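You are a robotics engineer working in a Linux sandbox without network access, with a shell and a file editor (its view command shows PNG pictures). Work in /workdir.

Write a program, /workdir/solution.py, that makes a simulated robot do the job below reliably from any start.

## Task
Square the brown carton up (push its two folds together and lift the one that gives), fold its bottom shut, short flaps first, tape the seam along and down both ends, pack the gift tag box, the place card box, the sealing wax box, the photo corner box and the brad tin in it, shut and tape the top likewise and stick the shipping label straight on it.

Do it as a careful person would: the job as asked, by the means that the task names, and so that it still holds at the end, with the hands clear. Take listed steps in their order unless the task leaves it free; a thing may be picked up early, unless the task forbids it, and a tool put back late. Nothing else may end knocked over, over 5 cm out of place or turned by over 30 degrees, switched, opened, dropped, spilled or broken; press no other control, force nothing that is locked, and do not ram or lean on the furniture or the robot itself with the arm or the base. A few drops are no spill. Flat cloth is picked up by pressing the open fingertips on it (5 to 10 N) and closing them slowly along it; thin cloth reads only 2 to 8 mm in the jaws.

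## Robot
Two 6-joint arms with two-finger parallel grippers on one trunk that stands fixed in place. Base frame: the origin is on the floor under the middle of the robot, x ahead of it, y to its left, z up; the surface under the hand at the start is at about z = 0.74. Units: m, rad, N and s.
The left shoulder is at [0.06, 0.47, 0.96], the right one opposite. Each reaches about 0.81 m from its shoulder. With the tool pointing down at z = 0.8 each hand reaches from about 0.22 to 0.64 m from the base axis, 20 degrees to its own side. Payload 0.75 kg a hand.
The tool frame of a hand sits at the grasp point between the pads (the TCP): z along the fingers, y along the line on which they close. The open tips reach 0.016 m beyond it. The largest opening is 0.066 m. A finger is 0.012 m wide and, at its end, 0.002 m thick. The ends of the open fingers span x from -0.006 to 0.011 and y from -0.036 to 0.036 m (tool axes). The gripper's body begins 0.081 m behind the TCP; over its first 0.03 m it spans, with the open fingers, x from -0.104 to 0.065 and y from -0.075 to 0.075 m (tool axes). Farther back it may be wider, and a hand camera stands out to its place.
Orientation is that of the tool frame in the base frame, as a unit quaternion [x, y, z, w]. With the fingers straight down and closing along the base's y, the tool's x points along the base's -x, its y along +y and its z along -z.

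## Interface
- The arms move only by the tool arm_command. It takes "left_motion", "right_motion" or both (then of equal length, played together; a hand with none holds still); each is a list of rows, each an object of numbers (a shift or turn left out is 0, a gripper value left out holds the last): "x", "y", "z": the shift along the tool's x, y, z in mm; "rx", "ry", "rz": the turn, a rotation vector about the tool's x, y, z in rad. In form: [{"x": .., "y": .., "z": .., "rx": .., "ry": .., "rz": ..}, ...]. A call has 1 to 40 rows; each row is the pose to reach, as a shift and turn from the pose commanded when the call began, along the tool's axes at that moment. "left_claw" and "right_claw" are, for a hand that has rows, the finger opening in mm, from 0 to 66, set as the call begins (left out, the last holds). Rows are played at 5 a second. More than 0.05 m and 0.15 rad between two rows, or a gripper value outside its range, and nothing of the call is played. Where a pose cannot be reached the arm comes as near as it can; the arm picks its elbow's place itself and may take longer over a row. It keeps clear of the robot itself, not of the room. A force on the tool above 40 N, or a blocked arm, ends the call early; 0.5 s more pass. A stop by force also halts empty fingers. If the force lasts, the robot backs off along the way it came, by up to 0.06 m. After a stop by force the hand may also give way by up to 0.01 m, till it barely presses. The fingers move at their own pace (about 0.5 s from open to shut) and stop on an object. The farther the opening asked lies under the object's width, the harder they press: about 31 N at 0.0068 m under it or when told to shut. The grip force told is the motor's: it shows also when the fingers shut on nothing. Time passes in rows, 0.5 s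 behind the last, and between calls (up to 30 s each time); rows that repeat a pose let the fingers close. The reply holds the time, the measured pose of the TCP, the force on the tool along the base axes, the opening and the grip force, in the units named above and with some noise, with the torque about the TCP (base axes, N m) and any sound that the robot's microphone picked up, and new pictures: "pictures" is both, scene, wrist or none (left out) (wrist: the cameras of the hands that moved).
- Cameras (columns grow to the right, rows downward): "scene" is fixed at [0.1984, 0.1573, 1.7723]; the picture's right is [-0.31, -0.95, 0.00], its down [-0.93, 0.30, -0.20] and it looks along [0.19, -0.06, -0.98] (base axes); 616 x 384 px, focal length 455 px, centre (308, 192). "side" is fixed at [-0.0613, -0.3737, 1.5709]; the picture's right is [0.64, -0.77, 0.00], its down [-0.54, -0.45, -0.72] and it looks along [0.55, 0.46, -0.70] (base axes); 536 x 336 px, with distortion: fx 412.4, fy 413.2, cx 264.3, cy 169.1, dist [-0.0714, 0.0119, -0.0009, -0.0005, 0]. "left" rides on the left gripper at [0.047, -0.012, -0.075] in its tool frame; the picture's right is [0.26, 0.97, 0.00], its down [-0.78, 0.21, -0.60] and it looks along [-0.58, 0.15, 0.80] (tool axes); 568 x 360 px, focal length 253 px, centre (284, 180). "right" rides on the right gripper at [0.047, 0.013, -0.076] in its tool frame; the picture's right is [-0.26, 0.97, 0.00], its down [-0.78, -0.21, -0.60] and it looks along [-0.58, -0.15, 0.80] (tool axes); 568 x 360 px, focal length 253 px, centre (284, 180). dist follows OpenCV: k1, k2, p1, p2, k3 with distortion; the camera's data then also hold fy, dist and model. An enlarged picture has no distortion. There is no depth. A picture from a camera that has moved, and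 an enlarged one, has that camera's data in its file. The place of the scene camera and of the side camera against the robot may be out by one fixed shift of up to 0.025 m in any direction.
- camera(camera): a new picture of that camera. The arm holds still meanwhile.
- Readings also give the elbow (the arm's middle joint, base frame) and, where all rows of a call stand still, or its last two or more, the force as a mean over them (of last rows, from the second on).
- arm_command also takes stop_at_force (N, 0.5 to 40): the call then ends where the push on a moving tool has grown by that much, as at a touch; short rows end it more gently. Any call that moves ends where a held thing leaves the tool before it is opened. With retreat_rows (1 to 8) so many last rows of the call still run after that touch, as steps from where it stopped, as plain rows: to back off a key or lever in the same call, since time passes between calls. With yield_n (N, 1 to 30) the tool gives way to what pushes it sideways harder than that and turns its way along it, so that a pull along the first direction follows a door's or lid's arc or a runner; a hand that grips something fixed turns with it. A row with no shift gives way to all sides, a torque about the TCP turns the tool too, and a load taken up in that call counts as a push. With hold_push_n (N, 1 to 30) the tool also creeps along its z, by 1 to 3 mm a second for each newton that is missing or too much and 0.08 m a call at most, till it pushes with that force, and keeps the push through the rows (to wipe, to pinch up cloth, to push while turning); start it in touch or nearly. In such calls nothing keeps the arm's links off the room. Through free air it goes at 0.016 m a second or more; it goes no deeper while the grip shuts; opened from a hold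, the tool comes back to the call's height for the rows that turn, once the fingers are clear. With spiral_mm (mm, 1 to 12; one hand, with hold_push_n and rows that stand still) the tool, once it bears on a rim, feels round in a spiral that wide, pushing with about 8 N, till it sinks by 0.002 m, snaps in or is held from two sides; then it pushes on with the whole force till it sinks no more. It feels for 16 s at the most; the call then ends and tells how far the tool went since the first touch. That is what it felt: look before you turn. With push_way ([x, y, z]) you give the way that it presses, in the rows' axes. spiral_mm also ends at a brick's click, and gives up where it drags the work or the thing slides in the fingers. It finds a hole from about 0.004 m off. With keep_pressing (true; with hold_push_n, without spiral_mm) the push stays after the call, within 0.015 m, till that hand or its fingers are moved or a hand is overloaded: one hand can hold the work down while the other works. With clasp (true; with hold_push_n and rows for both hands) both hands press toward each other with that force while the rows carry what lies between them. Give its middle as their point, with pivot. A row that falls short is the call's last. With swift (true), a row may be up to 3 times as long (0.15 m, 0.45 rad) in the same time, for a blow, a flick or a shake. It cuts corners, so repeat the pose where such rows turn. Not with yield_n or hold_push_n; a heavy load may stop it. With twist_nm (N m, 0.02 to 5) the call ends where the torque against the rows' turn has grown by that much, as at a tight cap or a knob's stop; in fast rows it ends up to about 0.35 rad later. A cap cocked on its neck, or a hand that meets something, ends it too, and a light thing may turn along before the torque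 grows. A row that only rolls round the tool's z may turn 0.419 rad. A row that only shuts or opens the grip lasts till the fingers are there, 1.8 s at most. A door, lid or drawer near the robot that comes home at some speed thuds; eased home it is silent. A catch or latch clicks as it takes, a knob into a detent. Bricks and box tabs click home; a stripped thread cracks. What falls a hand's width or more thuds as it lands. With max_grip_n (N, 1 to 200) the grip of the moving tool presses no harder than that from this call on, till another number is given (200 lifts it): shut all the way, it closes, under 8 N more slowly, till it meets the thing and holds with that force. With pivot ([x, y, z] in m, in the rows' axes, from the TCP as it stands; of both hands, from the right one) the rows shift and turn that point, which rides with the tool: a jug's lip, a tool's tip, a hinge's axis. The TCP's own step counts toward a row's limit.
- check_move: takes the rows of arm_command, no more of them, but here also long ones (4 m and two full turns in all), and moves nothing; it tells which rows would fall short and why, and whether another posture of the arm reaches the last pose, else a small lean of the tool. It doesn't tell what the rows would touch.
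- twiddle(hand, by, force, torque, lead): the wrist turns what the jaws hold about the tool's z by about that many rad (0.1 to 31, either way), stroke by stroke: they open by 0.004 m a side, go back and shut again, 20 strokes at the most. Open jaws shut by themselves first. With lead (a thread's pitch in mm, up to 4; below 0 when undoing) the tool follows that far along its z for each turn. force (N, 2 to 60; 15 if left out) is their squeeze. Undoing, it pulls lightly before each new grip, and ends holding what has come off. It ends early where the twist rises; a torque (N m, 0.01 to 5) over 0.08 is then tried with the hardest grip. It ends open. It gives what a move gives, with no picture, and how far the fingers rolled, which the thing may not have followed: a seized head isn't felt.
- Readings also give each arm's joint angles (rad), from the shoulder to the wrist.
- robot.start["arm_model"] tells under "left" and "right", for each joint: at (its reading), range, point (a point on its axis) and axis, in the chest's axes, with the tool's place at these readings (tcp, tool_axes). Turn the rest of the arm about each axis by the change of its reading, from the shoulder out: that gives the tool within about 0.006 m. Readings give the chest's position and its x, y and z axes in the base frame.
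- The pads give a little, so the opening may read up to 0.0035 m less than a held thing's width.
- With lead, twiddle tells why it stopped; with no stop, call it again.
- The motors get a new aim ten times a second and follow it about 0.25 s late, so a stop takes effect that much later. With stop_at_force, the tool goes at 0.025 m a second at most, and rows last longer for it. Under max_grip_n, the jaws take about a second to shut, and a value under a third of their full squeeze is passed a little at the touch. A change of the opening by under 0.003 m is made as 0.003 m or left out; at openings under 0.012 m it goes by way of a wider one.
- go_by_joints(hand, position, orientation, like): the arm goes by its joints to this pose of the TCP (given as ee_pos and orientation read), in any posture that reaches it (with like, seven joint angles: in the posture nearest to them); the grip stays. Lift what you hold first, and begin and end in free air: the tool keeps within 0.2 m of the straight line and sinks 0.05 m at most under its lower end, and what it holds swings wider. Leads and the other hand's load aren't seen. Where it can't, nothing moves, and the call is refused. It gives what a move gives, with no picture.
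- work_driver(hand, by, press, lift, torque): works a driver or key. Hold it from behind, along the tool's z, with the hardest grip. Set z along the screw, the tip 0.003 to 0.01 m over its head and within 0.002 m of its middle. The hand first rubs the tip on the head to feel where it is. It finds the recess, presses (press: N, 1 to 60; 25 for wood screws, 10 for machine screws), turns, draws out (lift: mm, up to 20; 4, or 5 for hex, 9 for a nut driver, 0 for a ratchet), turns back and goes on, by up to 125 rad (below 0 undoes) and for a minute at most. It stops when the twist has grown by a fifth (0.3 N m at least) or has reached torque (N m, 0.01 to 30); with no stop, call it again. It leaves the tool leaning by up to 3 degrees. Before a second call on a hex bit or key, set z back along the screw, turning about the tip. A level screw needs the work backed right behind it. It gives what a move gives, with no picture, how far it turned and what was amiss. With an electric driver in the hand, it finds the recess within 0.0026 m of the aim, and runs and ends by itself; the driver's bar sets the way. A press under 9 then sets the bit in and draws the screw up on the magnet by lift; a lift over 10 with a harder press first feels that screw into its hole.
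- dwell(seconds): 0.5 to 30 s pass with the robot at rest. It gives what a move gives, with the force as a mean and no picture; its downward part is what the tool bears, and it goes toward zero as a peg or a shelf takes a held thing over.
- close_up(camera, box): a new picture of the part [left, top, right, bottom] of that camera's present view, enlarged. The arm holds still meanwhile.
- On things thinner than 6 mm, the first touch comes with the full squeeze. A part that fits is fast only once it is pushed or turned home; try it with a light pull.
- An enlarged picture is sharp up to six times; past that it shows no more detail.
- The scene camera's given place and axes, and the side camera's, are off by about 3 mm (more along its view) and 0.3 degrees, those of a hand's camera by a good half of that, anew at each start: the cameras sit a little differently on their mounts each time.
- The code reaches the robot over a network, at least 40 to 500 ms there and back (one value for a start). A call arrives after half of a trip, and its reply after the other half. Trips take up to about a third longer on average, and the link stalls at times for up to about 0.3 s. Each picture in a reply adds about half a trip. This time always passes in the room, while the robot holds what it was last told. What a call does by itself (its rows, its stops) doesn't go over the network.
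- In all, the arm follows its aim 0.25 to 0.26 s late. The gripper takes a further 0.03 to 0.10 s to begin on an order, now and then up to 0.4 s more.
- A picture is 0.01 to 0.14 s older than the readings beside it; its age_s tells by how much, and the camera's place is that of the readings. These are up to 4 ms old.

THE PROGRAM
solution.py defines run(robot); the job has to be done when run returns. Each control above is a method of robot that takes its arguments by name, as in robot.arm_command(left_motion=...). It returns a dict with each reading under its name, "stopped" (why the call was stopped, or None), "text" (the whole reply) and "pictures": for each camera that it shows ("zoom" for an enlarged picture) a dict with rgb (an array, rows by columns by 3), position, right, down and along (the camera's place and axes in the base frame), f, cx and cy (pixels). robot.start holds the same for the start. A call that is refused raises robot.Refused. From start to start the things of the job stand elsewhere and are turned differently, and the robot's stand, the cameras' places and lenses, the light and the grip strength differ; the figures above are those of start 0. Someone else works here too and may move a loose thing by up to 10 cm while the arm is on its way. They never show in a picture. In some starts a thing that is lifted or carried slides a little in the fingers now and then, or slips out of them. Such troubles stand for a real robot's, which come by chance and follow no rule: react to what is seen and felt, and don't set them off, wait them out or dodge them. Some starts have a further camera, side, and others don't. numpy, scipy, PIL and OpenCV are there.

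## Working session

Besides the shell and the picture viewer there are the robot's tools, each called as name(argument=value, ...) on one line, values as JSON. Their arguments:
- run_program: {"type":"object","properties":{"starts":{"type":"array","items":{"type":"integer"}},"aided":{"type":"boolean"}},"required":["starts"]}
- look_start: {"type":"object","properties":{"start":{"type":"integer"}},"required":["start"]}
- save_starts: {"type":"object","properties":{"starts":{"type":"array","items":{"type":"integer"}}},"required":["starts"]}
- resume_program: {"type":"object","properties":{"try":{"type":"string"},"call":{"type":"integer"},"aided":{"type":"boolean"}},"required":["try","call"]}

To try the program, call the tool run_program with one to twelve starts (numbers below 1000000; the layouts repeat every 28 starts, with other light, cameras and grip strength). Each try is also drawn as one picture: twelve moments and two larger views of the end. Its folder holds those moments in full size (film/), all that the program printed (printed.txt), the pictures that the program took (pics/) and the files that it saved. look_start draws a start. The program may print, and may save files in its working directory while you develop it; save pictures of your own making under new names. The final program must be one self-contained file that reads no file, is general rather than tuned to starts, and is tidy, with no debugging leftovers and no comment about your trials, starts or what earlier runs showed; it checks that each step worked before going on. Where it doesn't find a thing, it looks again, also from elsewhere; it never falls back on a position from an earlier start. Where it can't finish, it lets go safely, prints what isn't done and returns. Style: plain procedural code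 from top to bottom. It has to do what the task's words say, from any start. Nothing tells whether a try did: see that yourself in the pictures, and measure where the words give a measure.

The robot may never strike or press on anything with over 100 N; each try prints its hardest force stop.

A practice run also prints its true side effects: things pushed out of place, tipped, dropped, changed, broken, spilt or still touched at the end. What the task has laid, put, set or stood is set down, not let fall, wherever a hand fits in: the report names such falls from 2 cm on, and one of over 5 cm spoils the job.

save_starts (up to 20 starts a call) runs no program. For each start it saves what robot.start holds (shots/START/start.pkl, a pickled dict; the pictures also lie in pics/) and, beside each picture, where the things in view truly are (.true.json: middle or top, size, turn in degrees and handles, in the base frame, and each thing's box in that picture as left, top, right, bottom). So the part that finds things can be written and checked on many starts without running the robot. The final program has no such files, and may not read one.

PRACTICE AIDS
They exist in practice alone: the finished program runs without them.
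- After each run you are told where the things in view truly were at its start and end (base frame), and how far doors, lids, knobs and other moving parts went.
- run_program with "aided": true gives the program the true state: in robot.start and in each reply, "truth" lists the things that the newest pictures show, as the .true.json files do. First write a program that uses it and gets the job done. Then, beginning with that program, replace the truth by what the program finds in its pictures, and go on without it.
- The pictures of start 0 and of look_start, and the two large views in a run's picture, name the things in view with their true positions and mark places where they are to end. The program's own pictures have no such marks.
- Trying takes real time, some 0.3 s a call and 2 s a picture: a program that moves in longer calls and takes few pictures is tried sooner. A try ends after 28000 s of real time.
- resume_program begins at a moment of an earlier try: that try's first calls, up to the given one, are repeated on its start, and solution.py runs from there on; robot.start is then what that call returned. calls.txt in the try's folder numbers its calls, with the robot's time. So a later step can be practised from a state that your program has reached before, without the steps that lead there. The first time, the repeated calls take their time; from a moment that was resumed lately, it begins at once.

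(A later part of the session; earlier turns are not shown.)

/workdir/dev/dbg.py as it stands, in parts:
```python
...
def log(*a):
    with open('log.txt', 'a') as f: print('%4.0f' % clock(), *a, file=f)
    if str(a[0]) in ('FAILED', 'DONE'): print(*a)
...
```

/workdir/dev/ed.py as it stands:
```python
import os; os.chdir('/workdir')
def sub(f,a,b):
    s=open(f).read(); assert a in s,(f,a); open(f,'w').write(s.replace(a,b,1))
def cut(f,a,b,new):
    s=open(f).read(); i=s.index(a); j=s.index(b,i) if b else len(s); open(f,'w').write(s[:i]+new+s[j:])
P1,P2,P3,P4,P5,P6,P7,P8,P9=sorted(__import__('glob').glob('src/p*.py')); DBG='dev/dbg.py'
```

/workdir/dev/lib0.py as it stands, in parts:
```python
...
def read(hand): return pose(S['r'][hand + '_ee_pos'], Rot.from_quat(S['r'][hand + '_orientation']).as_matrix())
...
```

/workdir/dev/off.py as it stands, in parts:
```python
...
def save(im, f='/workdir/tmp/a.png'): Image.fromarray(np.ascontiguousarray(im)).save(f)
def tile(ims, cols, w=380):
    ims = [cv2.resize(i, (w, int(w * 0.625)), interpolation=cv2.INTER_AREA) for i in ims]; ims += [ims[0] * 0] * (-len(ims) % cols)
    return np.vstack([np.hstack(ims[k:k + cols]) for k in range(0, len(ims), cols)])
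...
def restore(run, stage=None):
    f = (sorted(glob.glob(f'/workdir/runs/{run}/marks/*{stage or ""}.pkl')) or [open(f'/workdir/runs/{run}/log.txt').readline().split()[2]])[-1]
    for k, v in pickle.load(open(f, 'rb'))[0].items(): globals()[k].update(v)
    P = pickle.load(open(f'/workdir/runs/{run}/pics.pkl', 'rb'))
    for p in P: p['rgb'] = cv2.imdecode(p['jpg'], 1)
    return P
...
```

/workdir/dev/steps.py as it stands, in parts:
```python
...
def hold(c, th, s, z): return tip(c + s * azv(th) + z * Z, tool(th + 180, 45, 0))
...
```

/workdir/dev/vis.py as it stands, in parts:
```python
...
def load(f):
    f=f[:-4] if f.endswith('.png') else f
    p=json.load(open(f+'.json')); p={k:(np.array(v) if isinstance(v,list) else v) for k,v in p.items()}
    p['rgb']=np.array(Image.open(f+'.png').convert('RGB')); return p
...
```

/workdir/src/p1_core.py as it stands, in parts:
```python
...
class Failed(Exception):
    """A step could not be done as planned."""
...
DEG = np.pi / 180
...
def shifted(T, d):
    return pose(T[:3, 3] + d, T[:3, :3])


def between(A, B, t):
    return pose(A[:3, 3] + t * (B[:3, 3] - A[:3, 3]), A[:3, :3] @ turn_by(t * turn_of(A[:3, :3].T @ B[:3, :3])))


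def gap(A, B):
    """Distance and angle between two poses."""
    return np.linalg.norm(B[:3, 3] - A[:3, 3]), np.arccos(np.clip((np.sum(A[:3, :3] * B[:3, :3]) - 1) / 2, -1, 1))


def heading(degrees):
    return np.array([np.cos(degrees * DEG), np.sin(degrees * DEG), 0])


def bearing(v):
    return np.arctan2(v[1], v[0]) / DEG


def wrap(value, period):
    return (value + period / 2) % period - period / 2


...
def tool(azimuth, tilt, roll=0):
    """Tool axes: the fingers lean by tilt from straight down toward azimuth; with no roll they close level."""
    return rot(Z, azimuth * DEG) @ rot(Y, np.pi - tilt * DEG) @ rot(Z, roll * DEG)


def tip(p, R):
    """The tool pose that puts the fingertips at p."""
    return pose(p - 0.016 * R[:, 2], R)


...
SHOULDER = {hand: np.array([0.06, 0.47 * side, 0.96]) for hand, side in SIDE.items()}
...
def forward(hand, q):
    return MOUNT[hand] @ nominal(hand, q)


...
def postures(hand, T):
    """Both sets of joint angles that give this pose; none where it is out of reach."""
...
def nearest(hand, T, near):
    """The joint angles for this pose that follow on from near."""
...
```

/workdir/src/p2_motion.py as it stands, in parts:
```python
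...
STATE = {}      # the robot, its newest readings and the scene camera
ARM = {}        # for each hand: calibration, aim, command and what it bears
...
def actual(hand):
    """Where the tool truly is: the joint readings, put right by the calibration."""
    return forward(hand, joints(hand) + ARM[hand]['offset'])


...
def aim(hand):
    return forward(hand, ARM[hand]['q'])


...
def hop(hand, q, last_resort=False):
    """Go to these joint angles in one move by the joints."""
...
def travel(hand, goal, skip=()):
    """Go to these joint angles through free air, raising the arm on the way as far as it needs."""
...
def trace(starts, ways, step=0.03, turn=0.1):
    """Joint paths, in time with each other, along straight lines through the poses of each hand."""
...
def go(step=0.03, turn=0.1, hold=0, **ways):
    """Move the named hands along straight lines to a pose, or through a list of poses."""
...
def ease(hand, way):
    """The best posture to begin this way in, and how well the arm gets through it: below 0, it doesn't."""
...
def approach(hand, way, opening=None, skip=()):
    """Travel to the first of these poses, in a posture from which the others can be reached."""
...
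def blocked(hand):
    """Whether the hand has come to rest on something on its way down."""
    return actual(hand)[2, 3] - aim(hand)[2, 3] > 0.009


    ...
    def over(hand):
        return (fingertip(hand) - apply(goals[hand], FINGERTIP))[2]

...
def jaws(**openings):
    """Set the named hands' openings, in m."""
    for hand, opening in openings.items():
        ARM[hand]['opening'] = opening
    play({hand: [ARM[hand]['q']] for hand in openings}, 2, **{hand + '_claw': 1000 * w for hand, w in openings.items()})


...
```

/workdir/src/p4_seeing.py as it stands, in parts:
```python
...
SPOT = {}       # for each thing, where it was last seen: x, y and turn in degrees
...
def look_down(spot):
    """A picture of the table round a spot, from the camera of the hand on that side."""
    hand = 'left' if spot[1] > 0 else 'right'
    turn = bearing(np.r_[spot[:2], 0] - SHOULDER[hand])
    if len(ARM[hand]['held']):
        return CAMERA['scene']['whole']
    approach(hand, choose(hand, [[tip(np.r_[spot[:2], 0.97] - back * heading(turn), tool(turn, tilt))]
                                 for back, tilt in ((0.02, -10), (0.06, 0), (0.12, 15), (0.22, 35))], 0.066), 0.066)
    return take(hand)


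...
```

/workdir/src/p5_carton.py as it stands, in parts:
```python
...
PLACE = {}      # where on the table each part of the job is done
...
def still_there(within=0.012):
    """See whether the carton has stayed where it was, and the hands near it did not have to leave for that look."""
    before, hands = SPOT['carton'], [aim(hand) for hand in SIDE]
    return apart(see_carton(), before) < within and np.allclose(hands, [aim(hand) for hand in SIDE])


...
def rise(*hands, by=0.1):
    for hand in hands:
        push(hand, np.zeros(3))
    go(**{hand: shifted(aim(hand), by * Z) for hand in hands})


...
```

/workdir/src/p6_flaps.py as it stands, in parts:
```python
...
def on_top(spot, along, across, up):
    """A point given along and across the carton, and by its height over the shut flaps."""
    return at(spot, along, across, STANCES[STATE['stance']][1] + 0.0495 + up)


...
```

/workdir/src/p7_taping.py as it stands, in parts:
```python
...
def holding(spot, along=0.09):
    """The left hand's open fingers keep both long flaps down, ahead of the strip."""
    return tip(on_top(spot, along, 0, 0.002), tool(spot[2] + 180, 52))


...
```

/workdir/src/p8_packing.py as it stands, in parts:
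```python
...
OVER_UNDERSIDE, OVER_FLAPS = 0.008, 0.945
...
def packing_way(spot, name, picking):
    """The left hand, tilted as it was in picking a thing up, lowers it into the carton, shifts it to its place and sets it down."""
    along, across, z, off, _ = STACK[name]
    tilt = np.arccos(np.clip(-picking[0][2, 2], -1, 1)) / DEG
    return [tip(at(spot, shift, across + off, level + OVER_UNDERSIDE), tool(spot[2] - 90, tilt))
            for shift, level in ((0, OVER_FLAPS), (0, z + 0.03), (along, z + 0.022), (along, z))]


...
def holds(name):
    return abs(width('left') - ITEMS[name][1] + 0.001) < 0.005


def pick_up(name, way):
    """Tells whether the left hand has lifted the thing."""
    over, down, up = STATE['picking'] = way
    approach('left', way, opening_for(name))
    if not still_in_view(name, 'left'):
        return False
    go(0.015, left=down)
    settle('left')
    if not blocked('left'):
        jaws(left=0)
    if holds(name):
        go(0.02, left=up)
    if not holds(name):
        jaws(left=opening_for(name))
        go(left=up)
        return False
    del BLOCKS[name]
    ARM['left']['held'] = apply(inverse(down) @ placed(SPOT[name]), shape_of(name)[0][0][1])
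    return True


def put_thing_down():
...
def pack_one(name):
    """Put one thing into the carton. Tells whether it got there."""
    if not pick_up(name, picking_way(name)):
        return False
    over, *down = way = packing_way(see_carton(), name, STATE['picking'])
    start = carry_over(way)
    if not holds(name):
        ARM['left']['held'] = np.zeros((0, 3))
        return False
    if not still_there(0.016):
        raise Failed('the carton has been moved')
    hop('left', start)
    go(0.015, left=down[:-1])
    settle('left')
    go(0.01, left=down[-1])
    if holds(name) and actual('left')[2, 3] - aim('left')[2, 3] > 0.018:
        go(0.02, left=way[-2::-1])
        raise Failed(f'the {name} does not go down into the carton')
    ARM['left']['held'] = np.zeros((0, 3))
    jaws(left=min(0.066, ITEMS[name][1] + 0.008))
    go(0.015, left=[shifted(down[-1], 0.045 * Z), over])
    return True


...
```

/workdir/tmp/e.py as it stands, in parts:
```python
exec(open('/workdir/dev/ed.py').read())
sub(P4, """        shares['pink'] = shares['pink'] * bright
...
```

```bash
cd /workdir && python3 - <<'E'
import pickle,numpy as np,glob
for d in sorted(glob.glob('/workdir/runs/162_start*')):
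    P=pickle.load(open(d+'/pics.pkl','rb'))
    print(d[-3:],[(p['n'],int(round(np.degrees(np.arccos(-p['tools']['left'][2,2]))))) for p in P if p['stage']=='pack' and p['camera']=='scene' and 0.95<p['tools']['left'][2,3]<0.985 and p['tools']['left'][1,3]<0.55 and p['tools']['left'][0,3]>0.3])
E
awk '($1>666 && $1<700)' runs/162_start139/moves.txt | cut -c1-120; ./lg 162_start122 "MARK stand_on_top" 170 | head -8;  ./lg 162_start122 "MARK lay_strip3" 170 | head -24; grep -n "def press" -A12 src/p7*.py; grep -n "def run_tape" -A42 src/p7*.py
```

```text
120 [(101, 22), (106, 22), (111, 10), (116, 0), (121, 0)]
121 [(101, 45), (104, 22), (108, 45), (111, 22), (116, 14), (121, 0), (126, 0)]
122 [(98, 45), (101, 22), (106, 22), (111, 13), (116, 0), (121, 1)]
123 [(96, 45), (99, 22), (104, 22), (109, 10), (114, 1), (120, 0)]
124 [(96, 45), (99, 22), (104, 30), (114, 14), (119, 0), (124, 0)]
125 [(96, 45), (99, 22), (104, 22), (109, 10), (114, 0), (119, 0)]
126 [(105, 45), (108, 22), (128, 22), (133, 10), (138, 0), (143, 0)]
127 [(96, 45), (99, 22), (104, 30), (109, 10), (114, 0), (119, 0)]
128 [(100, 45), (103, 22), (108, 30), (113, 10), (118, 0), (123, 1)]
129 [(95, 45), (98, 22), (108, 22), (113, 10), (118, 0), (123, 0)]
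130 [(97, 45), (100, 22), (110, 22), (115, 10), (120, 0), (125, 0)]
139 [(96, 45), (104, 22), (111, 45), (114, 22), (118, 45), (121, 22), (126, 10), (131, 1), (136, 0)]
 669.8 424 l [605 327 833] err [ 0.6 -0.5  0.2] push [0. 0. 0.] F [-9.  3.  2.] w65.9
 671.7 426 l [605 327 753] err [-0.1 -1.5 -1. ] push [0. 0. 0.] F [ 3. -0.  5.] w65.9
 672.5 427 l [605 327 753] err [ 0.3  0.3 -0.5] push [0. 0. 0.] F [11. -4. -7.] w65.9
 673.8 428 l [605 327 753] err [ 0.2 -0.1 -0.6] push [0. 0. 0.] F [11. -4. -0.] w50.0
 676.4 429 l [605 327 953] err [-0.9  1.9 -0.1] push [0. 0. 0.] F [ 0. -1. -7.] w49.7
 683.6 435 l [418  23 789] err [17.1 -1.2 40. ] push [0. 0. 0.] F [-10.  23.  26.] w50.2
 687.8 439 l [442  17 887] err [ 1.2 -2.3 17.2] push [0. 0. 0.] F [ 0.  1. -6.] w50.2
 692.7 441 l [605 327 753] err [15.5  2.7 26.9] push [0. 0. 0.] F [1. 1. 3.] w51.0
 693.9 442 l [605 327 753] err [ 0.   3.5 -1.4] push [0. 0. 0.] F [-0.  1.  2.] w65.9
 696.1 443 l [605 327 953] err [-0.2  2.8  0.5] push [0. 0. 0.] F [-0.  0. -6.] w65.9
 139 MARK stand_on_top call 78 real 123
 153 carton 26 lying [439  31] 96.7 [75 -1 -2  0 -1] m0.93 d [0 0] 
 157 FAILED stand_on_top stand_on_top Failed something is in the way beside the carton ['stand_on_top:1501', 'turn_over:1460']
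 182 carton 27 lying [439  31] 96.7 [75 -1 -2  0 -1] m0.93 d [0 0] 
 208 carton 28 inverted [455  44] 90.0 [89 -1  0  1  0] m0.94 d [-10  -1] 
 208 carton 29 lying [437  30] 90.0 [87 38  4 40 17] m0.01 d [-28 -15] 
 208 carton 29 inverted [455  44] 90.2 [89 -1  0  2  0] m0.93 d [-10  -1] 
 208 MARK fold_shut call 109 real 162
1073 MARK lay_strip3 call 568 real 723
1073 carton 132 upright [423  51] 129.5 [91 52 90 42 90] m0.83 d [-2  1] 
1101 grip 134 F28 seat [ 0.7 -0.  -1.2  2.6] w21.8 roller [-249  252  -15]
1108 grip 136 F28 seat [-0.4  0.   0.8  0.8] w21.8 roller [-210  119  176]
1115 carton 138 upright [423  52] 130.0 [91 50 90 42 90] m0.82 d [0 1] 
1118 SHORT left hand out of reach, approached as far as the arm can: row 2 (row 2: the arm can't take that pose from this
1132 grip 139 F28 seat [-0.8  0.   2.3  0.9] w21.8 roller [-153    0   -5]
1152 grip 141 F28 seat [-0.5 -0.  -0.   0.5] w21.8 roller [-109   -1   40]
1160 FAILED lay_strip3 lay_strip Failed a joint of the left arm would come to its end ['lay_strip:2168', 'run_tape:2116', 'press:2073', 'go:444']
1164 heard: snap
1168 grip 143 F28 seat [4.1 0.  0.7 3. ] w21.8 roller [-135  200  189]
1174 grip 145 F28 seat [ 3.8 -0.   1.7  2.2] w21.8 roller [-251  250  -13]
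1195 SHORT left hand out of reach, approached as far as the arm can: row 3 (row 3: the arm can't take that pose from this
1202 carton 147 upright [424  51] 129.0 [92 90 90 90 90] m0.93 d [ 1 -1] 
1202 taped scene 148 [0.769 0.538]
1208 taped right 149 [1. 1.]
1211 carton 152 upright [424  51] 128.7 [92 90 90 90 90] m0.93 d [0 0] 
1238 grip 154 F28 seat [-2.5 -0.   0.3  5. ] w21.8 roller [-231  266  -12]
1246 grip 156 F28 seat [-3.3  0.   2.1  3.9] w21.8 roller [-210  123  176]
1252 carton 158 upright [424  51] 128.7 [93 90 90 84 90] m0.92 d [0 0] 
1255 SHORT left hand out of reach, approached as far as the arm can: row 2 (row 2: the arm can't take that pose from this
1268 grip 159 F28 seat [-3.7  0.   2.7  3.9] w21.8 roller [-151   -2   -7]
1288 grip 161 F28 seat [-3.7 -0.   3.3  4.6] w21.8 roller [-108   -1   36]
1306 grip 163 F28 seat [-4.5 -0.   2.4  3.1] w21.8 roller [-65   4  60]
418:def press(hand, T, force):
419-    """Come down on the carton at this pose and stay there, pressing."""
420-    go(0.015, **{hand: shifted(T, 0.018 * Z)})
421-    push(hand, -Z)
422-    go(0.01, **{hand: T})
423-    push(hand, -force * Z)
424-    go(hold=2, **{hand: T})
425-
426-
427-def roll(stations, step, force=(0, 0, 0)):
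428-    """Take the gun's roller through these stations, pressing with this force."""
429-    grip = gripped(GUN['seat'])
430-    push('right', force, grip[:3, 3])
434:def run_tape():
435-    """One strip, up the right-hand end wall and along most of the seam, while the left hand holds the carton.
436-
437-    It first holds it in the middle, so that the roller can't tip it, and later makes way for the roller."""
438-    approach('left', [shifted(holding(SPOT['carton']), up * Z) for up in (0.1, 0)], 0.066)
439-    if not still_there():
440-        raise Failed('the carton has been moved')
441-    spot, a = SPOT['carton'], heading(SPOT['carton'][2])
442-    go(left=shifted(holding(spot, 0.005), 0.09 * Z))
443-    press('left', holding(spot, 0.005), 12)
444-    expect_carton(STATE['stance'], spot, [90] * 4)
445-    travel('right', taping_path(spot)[0])
446-    roll(TO_WALL[:2], 0.03)
447-    check_grip()
448-    GUN['runs'] += 1
449-    roll(TO_WALL[2:], 0.008)
450-    settle('right')
451-    for force in (3, 4, 5):
452-        roll(UP_WALL[:1], 0.004, force * a)
453-    for _ in range(3):
454-        beyond = (fingertip('right') - apply(aim('right'), FINGERTIP)) @ a
455-        if beyond < 0.004:
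456-            break
457-        SPOT['carton'][:2] += min(beyond - 0.002, 0.007) * a[:2]
458-        roll(UP_WALL[:1], 0.004, 5 * a)
459-    roll(UP_WALL[1:], 0.005, 4.5 * a)
460-    roll(TO_TOP[:1], 0.01)
461-    see_grip()
462-    roll(TO_TOP[1:], 0.005)
463-    roll(ALONG_TOP[:1], 0.008, -6 * Z)
464-    rise('left', by=0.018)
465-    press('left', holding(spot), 12)
466-    roll(ALONG_TOP[1:], 0.008, -6 * Z)
467-    roll(TEAR_OFF, 0.01)
468-    see_grip()
469-    travel('right', CARRY[2])
470-    rise('left', by=0.06)
471-    park('left')
472-
473-
474-def contrast(picture, places):
475-    """How much redder, bluer and lighter the carton is near its middle than beside it: for both sides, at each (along, up)."""
476-    def tones(acrosses):
```

```bash
cd /workdir && grep -n "^def holding" -A6 src/p7*.py; grep -n "^def plan_taping" -A24 src/p7*.py; sed -n 474,528p src/p7*.py; grep -n "^def turn_over" -A48 src/p5*.py; awk '($1>1108 && $1<1162 && $3=="l")||($1>146 && $1<160)' runs/162_start122/moves.txt | cut -c1-120; grep -h SHORT runs/162_start122/log.txt | head -2
```

```text
39:def holding(spot, along=0.09):
40-    """The left hand's open fingers keep both long flaps down, ahead of the strip."""
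41-    return tip(on_top(spot, along, 0, 0.002), tool(spot[2] + 180, 52))
42-
43-
44-def gun_spare(path, skip, grip=GUN_GRIP):
45-    """How much the right arm has to spare on this joint path with the gun in its hand: in joints, strength and room."""
82:def plan_taping():
83-    """Choose where the carton is shut and taped."""
84-    starts = [(x, y, turn) for x in (0.36, 0.39, 0.42) for y in (-0.07, -0.03, 0.01, 0.05) for turn in (128, 138)]
85-    PLACE['taping'] = best_plan(taping_spare, starts, [0.02, 0.02, 6])
86-
87-
88-def raising(spot, askew, pull, sideways, turn):
89-    """The gun is stood up on its front end, which is drawn along the table only while the gun is fairly flat."""
90-    lying, grasp, foot = resting_gun(spot), inverse(GUN_GRIP)[:3, 3], 0.029 * Z
91-
92-    def axes(t):
93-        return rot(Z, (askew + turn * t * t) * DEG) @ rot(heading(spot[2] + 90 - sideways), 78 * t * DEG) @ lying[:3, :3]
94-
95-    first, last = (apply(lying, grasp) - pull * t * heading(spot[2]) + axes(t) @ (foot - grasp) for t in (0, 1))
96-    way = []
97-    for t in np.linspace(0, 1, 16):
98-        p = first + (last - first) * min(1, 1.8 * t) - axes(t) @ foot
99-        way.append(pose(np.r_[p[:2], TABLE - 0.001 - (GUN_BODY @ axes(t)[2]).min()], axes(t)))
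100-    return [shifted(way[0], 0.08 * Z)] + way + [shifted(way[-1], 0.07 * Z)]
101-
102-
103-def carry_stops(q):
104-    """The stops on the way to taping, for a wrist that is bent to the side that it is at these joint angles."""
105-    return CARRY * np.where([0, 0, 0, 1, 0, 1], np.sign(q[3]), 1)
106-
def contrast(picture, places):
    """How much redder, bluer and lighter the carton is near its middle than beside it: for both sides, at each (along, up)."""
    def tones(acrosses):
        points = np.array([[on_top(SPOT['carton'], along, across, up) for across in acrosses] for along, up in places])
        return np.median([sample(picture, image, points, np.nan) for image in colours(picture)], axis=2)

    return np.array([tones(side * np.linspace(0.004, 0.016, 4)) - tones(side * np.linspace(0.04, 0.056, 5)) for side in (1, -1)])


def strip_holds():
    """Look at the strip: on the seam with the scene camera, on the end wall with the right hand's.

    Tape is less blue than the card, unless it shines; the gap between open flaps is dark."""
    spot = see_carton()
    seam = contrast(look_at(around(spot, 0.13, 0.91), 0), [(along, 0) for along in np.arange(-0.105, 0.02, 0.01)])
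    views = [[tip(on_top(spot, 0.0003 * turn - 0.16, -0.0007 * turn, 0.03), tool(spot[2] - turn, tilt))]
             for turn in (0, 25, 50) for tilt in (25, 10)]
    approach('right', choose('right', views, 0.066), 0.066)
    wall = contrast(take('right'), [(-LENGTH / 2, up) for up in np.arange(-0.032, -0.007, 0.004)])
    park('right')
    on_seam = (np.linalg.norm(seam, axis=1) > 0.045) & (seam[:, 2] > -0.33)
    return on_seam.all(0).mean() > 0.65 and (wall[:, 1] < -0.13).any(0).mean() > 0.8


def line_up():
    """See that the carton stands where it is taped, and nowhere that the right arm is too weak for."""
    for _ in range(3):
        if apart(see_carton(), PLACE['taping']) > 0.03:
            swing_to(PLACE['taping'])
        if gun_spare(taping_path(SPOT['carton']), ())[2] > 0:
            return
        PLACE['taping'] = PLACE['taping'] - [0.003, 0, 4]
        swing_to(PLACE['taping'])


def lay_strip():
    while not (GUN['runs'] and strip_holds()):
        if GUN['runs'] == 3:
            STATE['doubts'].append('a strip of tape does not seem to hold')
            break
        tidy_gun()
        line_up()
        pick_gun()
        run_tape()
        put_gun_back()
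    GUN['runs'] = 0
    for _ in range(3):
        if not attempt(tidy_gun):
            break
        let_go()


def turn_round():
    swing_to(PLACE['taping'] - [0, 0, 180])
    expect_carton(STATE['stance'], SPOT['carton'][:3] + [0, 0, 180])
236:def turn_over(stance, across, z, goal, goal_z, top):
237-    """Clasp the carton by its end walls and give it a quarter turn into this stance. The goal is where the clasped points end up."""
238-    def plan(spot):
239-        lean = max(0, BREADTH / 4 * np.cos(SPOT['carton'][3] * DEG)) * (STATE['stance'] == 'lying')
240-        start = np.r_[at(spot, -lean, across, 0)[:2], spot[2]]
241-        return together([clasp(start, 0, z + up, 0, off) for up, off in ((0.12, 0.036 + lean), (0, 0.02 + lean), (0, -0.008))]
242-                        + [clasp(start + (goal - start) * t / 90, 0, top, t, -0.008) for t in range(0, 91, 5)]
243-                        + [clasp(goal, 0, goal_z + up, 90, off) for up, off in ((0, -0.008), (0, 0.025), (0.13, 0.04))])
244-
245-    left, right = come_to_carton(plan, 0.046).values()
246-    go(0.02, left=left[1], right=right[1])
247-    settle(*SIDE)
248-    if any(map(blocked, SIDE)):
249-        go(0.01, **{hand: aim(hand) @ pose(-0.02 * Z) for hand in SIDE})
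250-        raise Failed('something is in the way beside the carton')
251-    go(0.005, left=left[2], right=right[2])
252-    try:
253-        go(0.015, left=left[3:-3], right=right[3:-3])
254-    finally:
255-        if span() > LENGTH - 0.008 and gap(aim('left'), left[2])[1] > 50 * DEG:
256-            expect_carton(stance, PLACE['middle'], np.zeros(4))
257-    go(0.008, left=left[-3:-1], right=right[-3:-1])
258-    go(left=left[-1], right=right[-1])
259-    park()
260-    see_carton()
261-    if STATE['stance'] != stance:
262-        raise Failed('the carton slipped out of the hands')
263-
264-
265-def shove(by):
266-    """Push the lying carton along the table with one hand's fingertips, so far to the left."""
267-    spot, hand = SPOT['carton'][:3], 'right' if by > 0 else 'left'
268-    side = SIDE[hand]
269-    wall = side * LENGTH / 2 - 0.06 * np.cos(SPOT['carton'][3] * DEG)
270-    way = choose(hand, [[tip(at(spot, wall + shift, 0, z), tool(spot[2] + 90 + 90 * side + turn, tilt))
271-                         for shift, z in ((0.025 * side, 0.92), (0.025 * side, 0.775), (by, 0.775), (by + 0.03 * side, 0.79), (by + 0.03 * side, 0.92))]
272-                        for tilt in (40, 50) for turn in (0, 20 * side)], 0, ('carton',))
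273-    approach(hand, way, 0)
274-    if still_there():
275-        go(0.02, **{hand: way[1]})
276-        go(0.01, **{hand: way[2:]})
277-        expect_carton('lying', np.r_[at(spot, by, 0, 0)[:2], spot[2]], wall=SPOT['carton'][3])
278-    park(hand)
279-    see_carton()
280-
281-
282-def stand_on_top():
283-    goal = PLACE['middle']
284-    if STATE['stance'] == 'lying':
 152.7 83 l [426 179 973] err [-1.5 -1.  -1.8] push [0. 0. 0.] F [2. 0. 6.] w45.6
 152.7 83 r [ 463 -137  973] err [-1.7  1.3  0.7] push [0. 0. 0.] F [-7. -1.  3.] w45.6
 155.7 85 l [428 163 853] err [-1.3  0.1  0.7] push [0. 0. 0.] F [-6.  2.  7.] w45.6
 155.7 85 r [ 461 -121  853] err [ 4.6  0.  10. ] push [0. 0. 0.] F [-10.  -6.  15.] w45.6
 157.0 86 l [422 182 853] err [-0.3 -0.8 -0.2] push [0. 0. 0.] F [  7.  -3. -11.] w45.6
 157.0 86 r [ 460 -141  853] err [2.4 2.2 9.6] push [0. 0. 0.] F [ 8.  5. -3.] w45.6
 158.9 87 r [ 462 -139 1000] err [-2.3 -4.  11. ] push [0. 0. 0.] F [ 0. -1. -7.] w45.6
1114.7 591 l [366 120 942] err [-0.8  0.5 -2. ] push [0. 0. 0.] F [3. 1. 0.] w65.8
1117.0 593 l [420  56 933] err [ 0.   1.5 -0.9] push [0. 0. 0.] F [-9.  7.  0.] w65.8
1122.4 596 l [420  56 860] err [ 3.3 -0.9  7.7] push [0. 0. 0.] F [ 0. -4.  9.] w66.1
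1122.4 596 l [420  56 860] err [ 3.3 -0.9  7.7] push [0. 0. 0.] F [ 0. -4.  9.] w66.1
1123.7 597 l [420  56 843] err [ 4.  -2.2 10. ] push [-0. -0. -1.] F [ 1.  0. 13.] w66.1
1125.1 598 l [420  56 843] err [ 1.6 -0.6  3.2] push [ -0.  -0. -12.] F [ 2. -3. 29.] w65.8
1158.3 617 l [420  56 861] err [-2.7  3.2 -0. ] push [0. 0. 0.] F [-1.  2. -7.] w65.8
1160.4 618 l [365 121 860] err [ 0.8 -0.1  0.5] push [0. 0. 0.] F [ 6. -9. -6.] w65.8
1118 SHORT left hand out of reach, approached as far as the arm can: row 2 (row 2: the arm can't take that pose from this
1195 SHORT left hand out of reach, approached as far as the arm can: row 3 (row 3: the arm can't take that pose from this
```

```bash
cd /workdir && sed -n 44,81p src/p7*.py; head -12 dev/off.py; grep -n "^LIMITS" -A2 src/p1*.py; cat > tmp/t1.py <<'E'
exec(open('/workdir/dev/off.py').read())
P=restore('162_start122','lay_strip3')
spot=np.array([0.423,0.052,130.])
print(ARM['left']['offset']/DEG, PLACE['taping'])
for al in (0.09,0.005):
    for up in (0.1,0.018,0):
        print(al,up,[np.round(q,2) for q in postures('left',shifted(holding(spot,al),up*Z))])
E
python3 tmp/t1.py
```

```text
def gun_spare(path, skip, grip=GUN_GRIP):
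    """How much the right arm has to spare on this joint path with the gun in its hand: in joints, strength and room."""
    poses = [forward('right', q) for q in path]
    strain = 0
    for q, T in zip(path, poses):
        lever = apply(T @ grip, GUN_CENTRE) - SHOULDER['right']
        strain = max(strain, abs(torques('right', q)[0][1]) + GUN_WEIGHT * lever @ heading(q[0] / DEG))
    body, skip = np.vstack([apply(T @ grip, GUN_BODY) for T in poses]), skip + ('table',)
    return [min(slack(q - ARM['right']['offset']) for q in path) - 0.04, np.abs(path[:, 4]).min() - 0.15, 0.1 * (SHOULDER_TORQUE - strain),
            8 * room('right', poses, 0.022, skip), 8 * clearance(body, skip)]


def taping_path(spot):
    way = rolling(spot, TO_WALL + UP_WALL + TO_TOP + ALONG_TOP + TEAR_OFF, gripped([4, 0, 5, 3]))
    found = [postures('right', T) for T in way]
    if not all(found):
        raise Failed('the seam is out of reach')
    return np.array([min(both, key=lambda q: q[4]) for both in found])


def taping_spare(spot):
    """What there is to spare in all the steps that are done with the carton at this spot."""
    try:
        path = taping_path(spot)
    except Failed:
        return [-1]
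    skip = ('carton',)
    grasping = apply(resting_gun(SPOT['tape gun']) @ inverse(GUN_GRIP), hand_points('right', 0.05))
    return (gun_spare(path, ('carton', 'tape gun')) + [2 * (spot[0] - STATE['mat'][0] + 0.195), 0.3 - 0.02 * abs(spot[2] - 133)]
            + [4 * clearance(disc(*spot[:2], 0.137, (0.745,)), ('table', 'carton')) - 0.02]
            + [5 * distance(grasping, spot, LENGTH / 2, BREADTH / 2, 1) - 0.03]
            + [max(spare(hand, way[:2] + way[-3:], 0.066, skip) for way in crease_ways(spot, hand)[::2]) for hand in SIDE]
            + [max(spare(hand, way, 0, skip) for way in long_flap_ways(spot, hand, (95,))[:2]) for hand in SIDE]
            + [max(spare(hand, way[1:], 0, skip) for way in swinging_ways(hand, spot, spot - 95 * Z, spot[2], LENGTH / 2)[1:3])
               for hand in SIDE]
            + [spare('left', [T], 0.066, skip) + 0.05 for T in (holding(spot), holding(spot, 0), drag_way([spot])[1])])


import sys, pickle, glob, time
from PIL import Image
for _f in sorted(glob.glob('/workdir/src/p*.py')): exec(compile(open(_f).read(), _f, 'exec'))
np.set_printoptions(precision=4, suppress=True, linewidth=200)
for h in SIDE: ARM[h] = dict(offset=np.zeros(6), q=HOME.copy(), way=np.zeros(6), bias=np.zeros(6), lag=LAG.copy(), seen=[], load=NO_FORCE, push=NO_FORCE, held=np.zeros((0, 3)), opening=0.066)
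DBG = False
def conv(name, shot, q=None):
    p = dict(camera=name, rgb=shot['rgb'], f=shot['f'], centre=np.array([shot['cx'], shot['cy']]) - 0.5, told=pose(shot['position'], frame(shot['along'], np.asarray(shot['right']))), joints=q)
    CAMERA.setdefault(name, dict(error=np.eye(4), balance=None)); p['pose'] = camera_pose(p); return p
def save(im, f='/workdir/tmp/a.png'): Image.fromarray(np.ascontiguousarray(im)).save(f)
def tile(ims, cols, w=380):
    ims = [cv2.resize(i, (w, int(w * 0.625)), interpolation=cv2.INTER_AREA) for i in ims]; ims += [ims[0] * 0] * (-len(ims) % cols)
120:LIMITS = np.array([[-3.054, 3.054], [-1.815, 1.221], [0.035, 3.106], [-3.054, 3.054], [-1.832, 2.199], [-3.054, 3.054]])
121-FLANGE = rot(Y, np.pi / 2)
122-MOUNT = {hand: np.eye(4) for hand in SIDE}      # how each arm truly stands against its drawing
[-0.5614  0.0023 -0.2985  1.6781 -1.537  -1.2169] [  0.4191   0.0418 130.9994]
0.09 0.1 [array([ 0.83, -0.  ,  2.23,  1.38,  0.03, -1.41]), array([ 0.83, -0.  ,  2.23, -1.76, -0.03,  1.74])]
0.09 0.018 [array([ 0.83,  0.22,  2.31,  3.04,  0.29, -3.06]), array([ 0.83,  0.22,  2.31, -0.11, -0.29,  0.08])]
0.09 0 [array([ 0.83,  0.28,  2.31,  3.05,  0.36, -3.08]), array([ 0.83,  0.28,  2.31, -0.09, -0.36,  0.06])]
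0.005 0.1 [array([ 0.84,  0.24,  1.9 ,  0.24,  0.1 , -0.26]), array([ 0.84,  0.24,  1.9 , -2.9 , -0.1 ,  2.88])]
0.005 0.018 [array([ 0.84,  0.41,  1.97,  2.98,  0.15, -3.  ]), array([ 0.84,  0.41,  1.97, -0.16, -0.15,  0.14])]
0.005 0 [array([ 0.84,  0.45,  1.98,  3.02,  0.2 , -3.04]), array([ 0.84,  0.45,  1.98, -0.12, -0.2 ,  0.1 ])]
```

```bash
cd /workdir && python3 - <<'E'
import glob,re,collections
C=collections.defaultdict(list)
for d in sorted(glob.glob('/workdir/runs/1[56][127]_start*')):
    try: L=open(d+'/log.txt').read().split('\n')
    except: continue
    stage='calibrate'
    for l in L:
        m=re.search(r'MARK (\w+?)\d? ',l)
        if m: stage=m.group(1)
        if 'SHORT' in l: C[stage,'SHORT',l.split()[2]].append(d.split('start')[1])
        if 'REFUSED' in l: C[stage,'REF',l.split()[3]].append(d.split('start')[1])
        if 'STOP' in l: C[stage,'STOP','held' if 'held thing' in l else 'force' if 'force' in l else l[20:70]].append(d.split('start')[1])
        if 'FAILED' in l: C[stage,'FAIL',' '.join(l.split()[5:11])].append(d.split('start')[1])
for k in sorted(C): print(k,len(C[k]),' '.join(sorted(set(C[k])))[:60])
E
```

```text
('calibrate', 'FAIL', 'the right arm could not be') 6 109
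('fold_shut', 'FAIL', 'stopped in row 13 (right hand):') 1 111
('fold_shut', 'FAIL', 'stopped in row 14 (right hand):') 1 111
('fold_shut', 'FAIL', 'the carton is not to be') 4 111
('fold_shut', 'REF', 'left') 1 128
('fold_shut', 'SHORT', 'left') 23 100 102 105 106 108 110 112 114 115 116 117 119 120 124 127 
('fold_shut', 'STOP', 'force') 2 111
('fold_shut', 'STOP', 'held') 179 100 101 102 103 104 105 106 107 108 110 111 112 113 114 115 
('lay_strip', 'FAIL', 'a joint of the left arm') 1 122
('lay_strip', 'FAIL', 'stopped in row 1 (right hand):') 2 107 119
('lay_strip', 'FAIL', 'the tape gun has left the') 2 106 107
('lay_strip', 'FAIL', 'the tape gun has slid in') 4 101 105 120
('lay_strip', 'REF', 'right') 17 101 103 107 108 113 118 121 123 124 125 129 93 96 97
('lay_strip', 'SHORT', 'left') 4 108 122
('lay_strip', 'STOP', 'force') 2 107 119
('lay_strip', 'STOP', 'held') 2 106 107
('pack', 'FAIL', 'stopped in row 3 (left hand):') 1 139
('pack', 'FAIL', 'the left hand cannot reach [0.45') 1 103
('pack', 'FAIL', 'the place card box could not') 6 92
('pack', 'REF', 'left') 7 103 127 128
('pack', 'SHORT', 'left') 2 107
('pack', 'STOP', 'force') 1 139
('pack', 'STOP', 'held') 6 102 105 124 139 92
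('square_up', 'FAIL', 'stopped in row 5 (left hand):') 1 117
('square_up', 'FAIL', 'stopped in row 6 (left hand):') 1 117
('square_up', 'STOP', 'force') 2 117
('stand_on_top', 'FAIL', 'something is in the way beside') 3 112 118 122
('stick_label', 'FAIL', 'stopped (right hand): the force on') 1 102
('stick_label', 'FAIL', 'the right arm found no way') 2 102 113
('stick_label', 'REF', 'right') 32 102 106 107 110 112 113 115 116 117 119 120 123 124 125 126 
('stick_label', 'SHORT', 'right') 2 102 113
('stick_label', 'STOP', 'force') 1 102
('turn_round', 'REF', 'left') 3 106 108 124
('turn_round', 'REF', 'right') 1 123
('turn_round', 'SHORT', 'right') 1 110
```

```bash
cd /workdir && python3 - <<'E'
exec(open('/workdir/dev/ed.py').read())
sub(P8,"""    go(0.01, left=down[-1])
    if holds(name) and actual('left')[2, 3] - aim('left')[2, 3] > 0.018:
        go(0.02, left=way[-2::-1])
        raise Failed""","""    if not blocked('left'):
        go(0.01, left=down[-1])
    if holds(name) and actual('left')[2, 3] - down[-1][2, 3] > 0.018:
        raise Failed""")
sub(P8,"""The left hand, tilted as it was in picking a thing up, lowers it into the carton, shifts it to its place and sets it down.""",
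 """The left hand, tilted as in picking a thing up if the carton has room for that, lowers it in, shifts it and sets it down.""")
sub(P8,"tilt = np.arccos(np.clip(-picking[0][2, 2], -1, 1)) / DEG","tilt = min(22, np.arccos(np.clip(-picking[0][2, 2], -1, 1)) / DEG)")
sub(P9,"""        if len(ARM[hand]['held']):
            rise(hand, by=0.06)
            if hand == 'left':
                put_thing_down()
            elif 'pinch' not in STATE:
""","""        if len(ARM[hand]['held']) and hand == 'left':
            rise(hand, by=max(0.02, OVER_FLAPS + 0.07 - aim(hand)[2, 3]))
            put_thing_down()
        elif len(ARM[hand]['held']):
            rise(hand, by=0.06)
            if 'pinch' not in STATE:
""")
sub(P7,"""    approach('left', [shifted(holding(SPOT['carton']), up * Z) for up in (0.1, 0)], 0.066)
    if not still_there():
        raise Failed('the carton has been moved')
    spot, a = SPOT['carton'], heading(SPOT['carton'][2])
    go(left=shifted(holding(spot, 0.005), 0.09 * Z))
""","""    travel('left', unrolled('left', shifted(holding(SPOT['carton']), 0.1 * Z)))
    jaws(left=0.066)
    if not still_there():
        raise Failed('the carton has been moved')
    spot, a = SPOT['carton'], heading(SPOT['carton'][2])
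    for up in 0.09, 0.05, 0.018:
        hop('left', unrolled('left', shifted(holding(spot, 0.005), up * Z)))
""")
E
grep -n "^def postures" -A34 src/p1*.py
```

```text
151:def postures(hand, T):
152-    """Both sets of joint angles that give this pose; none where it is out of reach."""
153-    m, T = -SIDE[hand], inverse(MOUNT[hand]) @ T
154-    d = wrist_of(T) - SHOULDER[hand]
155-    r = np.linalg.norm(d)
156-    if not 0.05 < r < UPPER + FORE - 0.001:
157-        return []
158-    yaw, rise = np.arctan2(d[1], d[0]), np.arcsin(d[2] / r)
159-    lift = UPRIGHT - rise - np.arccos((UPPER ** 2 + r * r - FORE ** 2) / (2 * UPPER * r))
160-    bend = np.pi / 2 - rise + np.arccos((FORE ** 2 + r * r - UPPER ** 2) / (2 * FORE * r)) - lift
161-    M = (rot(Z, yaw) @ rot(Y, lift + bend - np.pi / 2)).T @ T[:3, :3] @ FLANGE.T
162-    pitch = np.arccos(np.clip(M[0, 0], -1, 1))
163-    return [np.array([m * yaw, lift, bend, m * np.arctan2(s * M[1, 0], -s * M[2, 0]), s * pitch,
164-                      m * np.arctan2(s * M[0, 1], s * M[0, 2])]) for s in (1, -1)]
165-
166-
167-def nearest(hand, T, near):
168-    """The joint angles for this pose that follow on from near."""
169-    found = postures(hand, T)
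170-    if not found:
171-        raise Failed(f'the {hand} hand cannot reach {np.round(T[:3, 3], 2)}')
172-    for q in found:
173-        q[[3, 5]] = near[[3, 5]] + wrap(q - near, 2 * np.pi)[[3, 5]]
174-    return min(found, key=lambda q: np.abs(q - near).sum())
175-
176-
177-def slack(q):
178-    """How far the joints are from their ends."""
179-    return min((q - LIMITS[:, 0]).min(), (LIMITS[:, 1] - q).min())
180-
181-
182-def hand_points(hand, opening):
183-    """Points on the outside of a hand, in its tool frame: rail, two cameras, motor, wrist and fingers."""
184-    y = -0.012 * SIDE[hand]
185-    parts = [shell((-0.022, 0.022), (-0.075, 0.075), (-0.1, -0.072), 0.03),
```

```bash
cd /workdir && python3 - <<'E'
exec(open('/workdir/dev/ed.py').read())
sub(P7,"""    travel('left', unrolled('left', shifted(holding(SPOT['carton']), 0.1 * Z)))
""","""    travel('left', over_seam(SPOT['carton'], 0.09, 0.1))
""")
sub(P7,"""    for up in 0.09, 0.05, 0.018:
        hop('left', unrolled('left', shifted(holding(spot, 0.005), up * Z)))
""","""    for up in 0.09, 0.018:
        hop('left', over_seam(spot, 0.005, up))
""")
sub(P7,"""def gun_spare(path""","""def over_seam(spot, along, up):
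    \"\"\"The left arm's joint angles so far above that hold. The wrist is nearly straight there, and is kept from rolling over.\"\"\"
    return nearest('left', shifted(holding(spot, along), up * Z), nearest('left', holding(spot, 0.05), np.zeros(6)))


def gun_spare(path""")
E
cat > tmp/t1.py <<'E'
exec(open('/workdir/dev/off.py').read())
import os
for d in sorted(glob.glob('/workdir/runs/1[56][27]_start*')):
    try: restore(os.path.basename(d),'lay_strip3')
    except Exception as e: continue
    spot=SPOT['carton'][:3]
    qs=[over_seam(spot,*s) for s in ((0.09,0.1),(0.005,0.09),(0.005,0.018),(0.005,0),(0.09,0.018),(0.09,0),(0.09,0.06))]
    dev=max(gap(forward('left',(a+b)/2),between(forward('left',a),forward('left',b),0.5))[0] for a,b in zip(qs[:2],qs[1:3]))
    print(d[-3:],'dev %.0f'%(dev*1000),' '.join('%.1f/%.2f'%(q[3],q[4]) for q in qs))
E
python3 tmp/t1.py
```

```text
t92 dev 3 -2.1/-1.06 -2.0/-0.91 -1.9/-0.84 -1.8/-0.82 -1.9/-0.96 -1.9/-0.94 -2.0/-1.00
106 dev 6 1.6/-0.24 1.9/-0.20 0.9/-0.25 0.7/-0.28 0.7/-0.38 0.6/-0.43 1.1/-0.28
107 dev 3 1.8/-0.36 2.1/-0.32 1.4/-0.28 1.3/-0.29 1.1/-0.39 1.0/-0.41 1.5/-0.35
108 dev 15 1.5/-0.07 -1.0/0.07 0.3/-0.19 0.2/-0.24 0.2/-0.33 0.2/-0.40 0.4/-0.18
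110 dev 6 1.6/-0.24 1.8/-0.19 0.8/-0.26 0.7/-0.30 0.7/-0.39 0.6/-0.44 1.0/-0.28
112 dev 7 1.6/-0.20 1.7/-0.16 0.7/-0.25 0.6/-0.30 0.6/-0.38 0.5/-0.45 0.9/-0.26
115 dev 10 1.5/-0.14 1.8/-0.11 0.5/-0.23 0.4/-0.28 0.4/-0.36 0.3/-0.43 0.7/-0.21
116 dev 4 1.7/-0.30 1.9/-0.25 1.1/-0.26 1.0/-0.28 0.9/-0.38 0.8/-0.42 1.3/-0.31
117 dev 7 1.6/-0.20 1.8/-0.16 0.7/-0.24 0.6/-0.29 0.6/-0.38 0.5/-0.43 0.9/-0.25
118 dev 5 1.8/-0.25 2.1/-0.23 1.2/-0.21 1.0/-0.23 0.8/-0.33 0.7/-0.37 1.3/-0.26
119 dev 4 1.7/-0.29 1.9/-0.24 1.1/-0.26 0.9/-0.28 0.9/-0.38 0.8/-0.42 1.2/-0.30
120 dev 9 1.5/-0.15 1.8/-0.11 0.5/-0.23 0.4/-0.28 0.4/-0.37 0.4/-0.43 0.7/-0.22
121 dev 5 1.8/-0.26 2.2/-0.25 1.3/-0.21 1.1/-0.23 0.9/-0.32 0.8/-0.36 1.3/-0.26
122 dev 6 1.3/0.03 0.3/0.07 -0.2/-0.14 -0.1/-0.19 -0.1/-0.29 -0.1/-0.35 -0.2/-0.14
123 dev 3 1.8/-0.35 2.1/-0.31 1.5/-0.27 1.3/-0.28 1.1/-0.37 1.0/-0.40 1.5/-0.34
124 dev 6 1.6/-0.21 1.9/-0.17 0.8/-0.22 0.7/-0.26 0.6/-0.36 0.5/-0.41 1.0/-0.25
125 dev 5 1.9/-0.25 2.2/-0.25 1.4/-0.20 1.2/-0.21 0.9/-0.31 0.8/-0.34 1.3/-0.25
126 dev 7 1.6/-0.22 1.8/-0.17 0.8/-0.24 0.6/-0.28 0.6/-0.37 0.5/-0.43 1.0/-0.26
127 dev 5 1.7/-0.27 1.9/-0.23 1.0/-0.25 0.9/-0.28 0.8/-0.38 0.7/-0.42 1.2/-0.29
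128 dev 9 1.6/-0.17 1.7/-0.13 0.5/-0.25 0.4/-0.30 0.5/-0.38 0.4/-0.45 0.8/-0.24
129 dev 5 1.8/-0.24 2.2/-0.24 1.3/-0.20 1.1/-0.21 0.9/-0.31 0.8/-0.35 1.3/-0.24
130 dev 7 1.6/-0.22 1.8/-0.17 0.7/-0.26 0.6/-0.30 0.6/-0.39 0.5/-0.45 1.0/-0.27
139 dev 5 1.8/-0.25 2.2/-0.24 1.3/-0.20 1.1/-0.22 0.9/-0.32 0.8/-0.36 1.3/-0.25
```

```bash
cd /workdir && cp src_bak_162/p7_taping.py src/ && python3 - <<'E'
exec(open('/workdir/dev/ed.py').read())
sub(P7,'''    """The left hand's open fingers keep both long flaps down, ahead of the strip."""
    return tip(on_top(spot, along, 0, 0.002), tool(spot[2] + 180, 52))
''','''    """The left hand's open fingers keep both long flaps down, ahead of the strip, turned so that the wrist is never straight."""
    point = on_top(spot, along, 0, 0.002)
    askew = wrap(spot[2] + 180 - bearing(point - SHOULDER['left']), 360)
    return tip(point, tool(spot[2] + 180 + np.clip(7 - askew, 0, 10), 52))
''')
E
cat > tmp/t1.py <<'E'
exec(open('/workdir/dev/off.py').read())
import os
for r in '157_start108 162_start122 157_start115 162_start120 162_start125'.split():
    restore(r,'lay_strip3'); spot=SPOT['carton'][:3]
    way=[shifted(holding(spot,a),u*Z) for a,u in ((0.09,0.1),(0.005,0.09),(0.005,0.018),(0.005,0),(0.09,0.018),(0.09,0),(0.09,0.06))]
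    st=ease('left',[way[0],way[5]])[1]; path=trace({'left':st},{'left':way},0.015,0.1)['left']
    print(r,' '.join('%.1f/%.2f'%(q[3],q[4]) for q in path[::2]))
E
python3 tmp/t1.py; python3 - <<'E'
import pickle,cv2,numpy as np,glob
exec(open('/workdir/dev/off.py').read())
ims=[]
for d in sorted(glob.glob('/workdir/runs/162_start*')):
    P=pickle.load(open(d+'/pics.pkl','rb')); p=[p for p in P if p['stage']=='stick_label' and p['camera']=='scene'][-1]
    im=cv2.imdecode(p['jpg'],1); cv2.putText(im,d[-3:],(4,32),0,1.1,(255,255,0),2); ims.append(im)
save(tile(ims,4,330))
E
```

```text
157_start108 -1.6/0.17 -1.5/0.16 -1.4/0.16 -1.3/0.16 -1.8/0.16 -2.3/0.20 -2.5/0.25 -2.6/0.29 -2.6/0.32 -2.6/0.34 -2.7/0.38 -2.7/0.36 -2.5/0.27
162_start122 -1.5/0.15 -1.4/0.14 -1.2/0.15 -1.0/0.16 -1.6/0.13 -2.2/0.16 -2.4/0.20 -2.5/0.24 -2.6/0.27 -2.6/0.30 -2.7/0.34 -2.7/0.32 -2.5/0.23
157_start115 -1.6/0.14 -1.6/0.14 -1.5/0.14 -1.4/0.14 -2.0/0.15 -2.4/0.20 -2.6/0.26 -2.7/0.30 -2.7/0.33 -2.7/0.35 -2.8/0.40 -2.7/0.37 -2.6/0.27
162_start120 1.5/-0.16 1.5/-0.15 1.6/-0.15 1.8/-0.14 1.1/-0.16 0.7/-0.21 0.6/-0.27 0.5/-0.30 0.5/-0.33 0.4/-0.36 0.4/-0.40 0.4/-0.38 0.6/-0.28
162_start125 -1.3/0.25 -1.2/0.24 -1.1/0.24 -0.9/0.25 -1.2/0.21 -1.6/0.19 -1.9/0.20 -2.1/0.23 -2.2/0.26 -2.2/0.29 -2.3/0.33 -2.3/0.31 -2.0/0.26
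```

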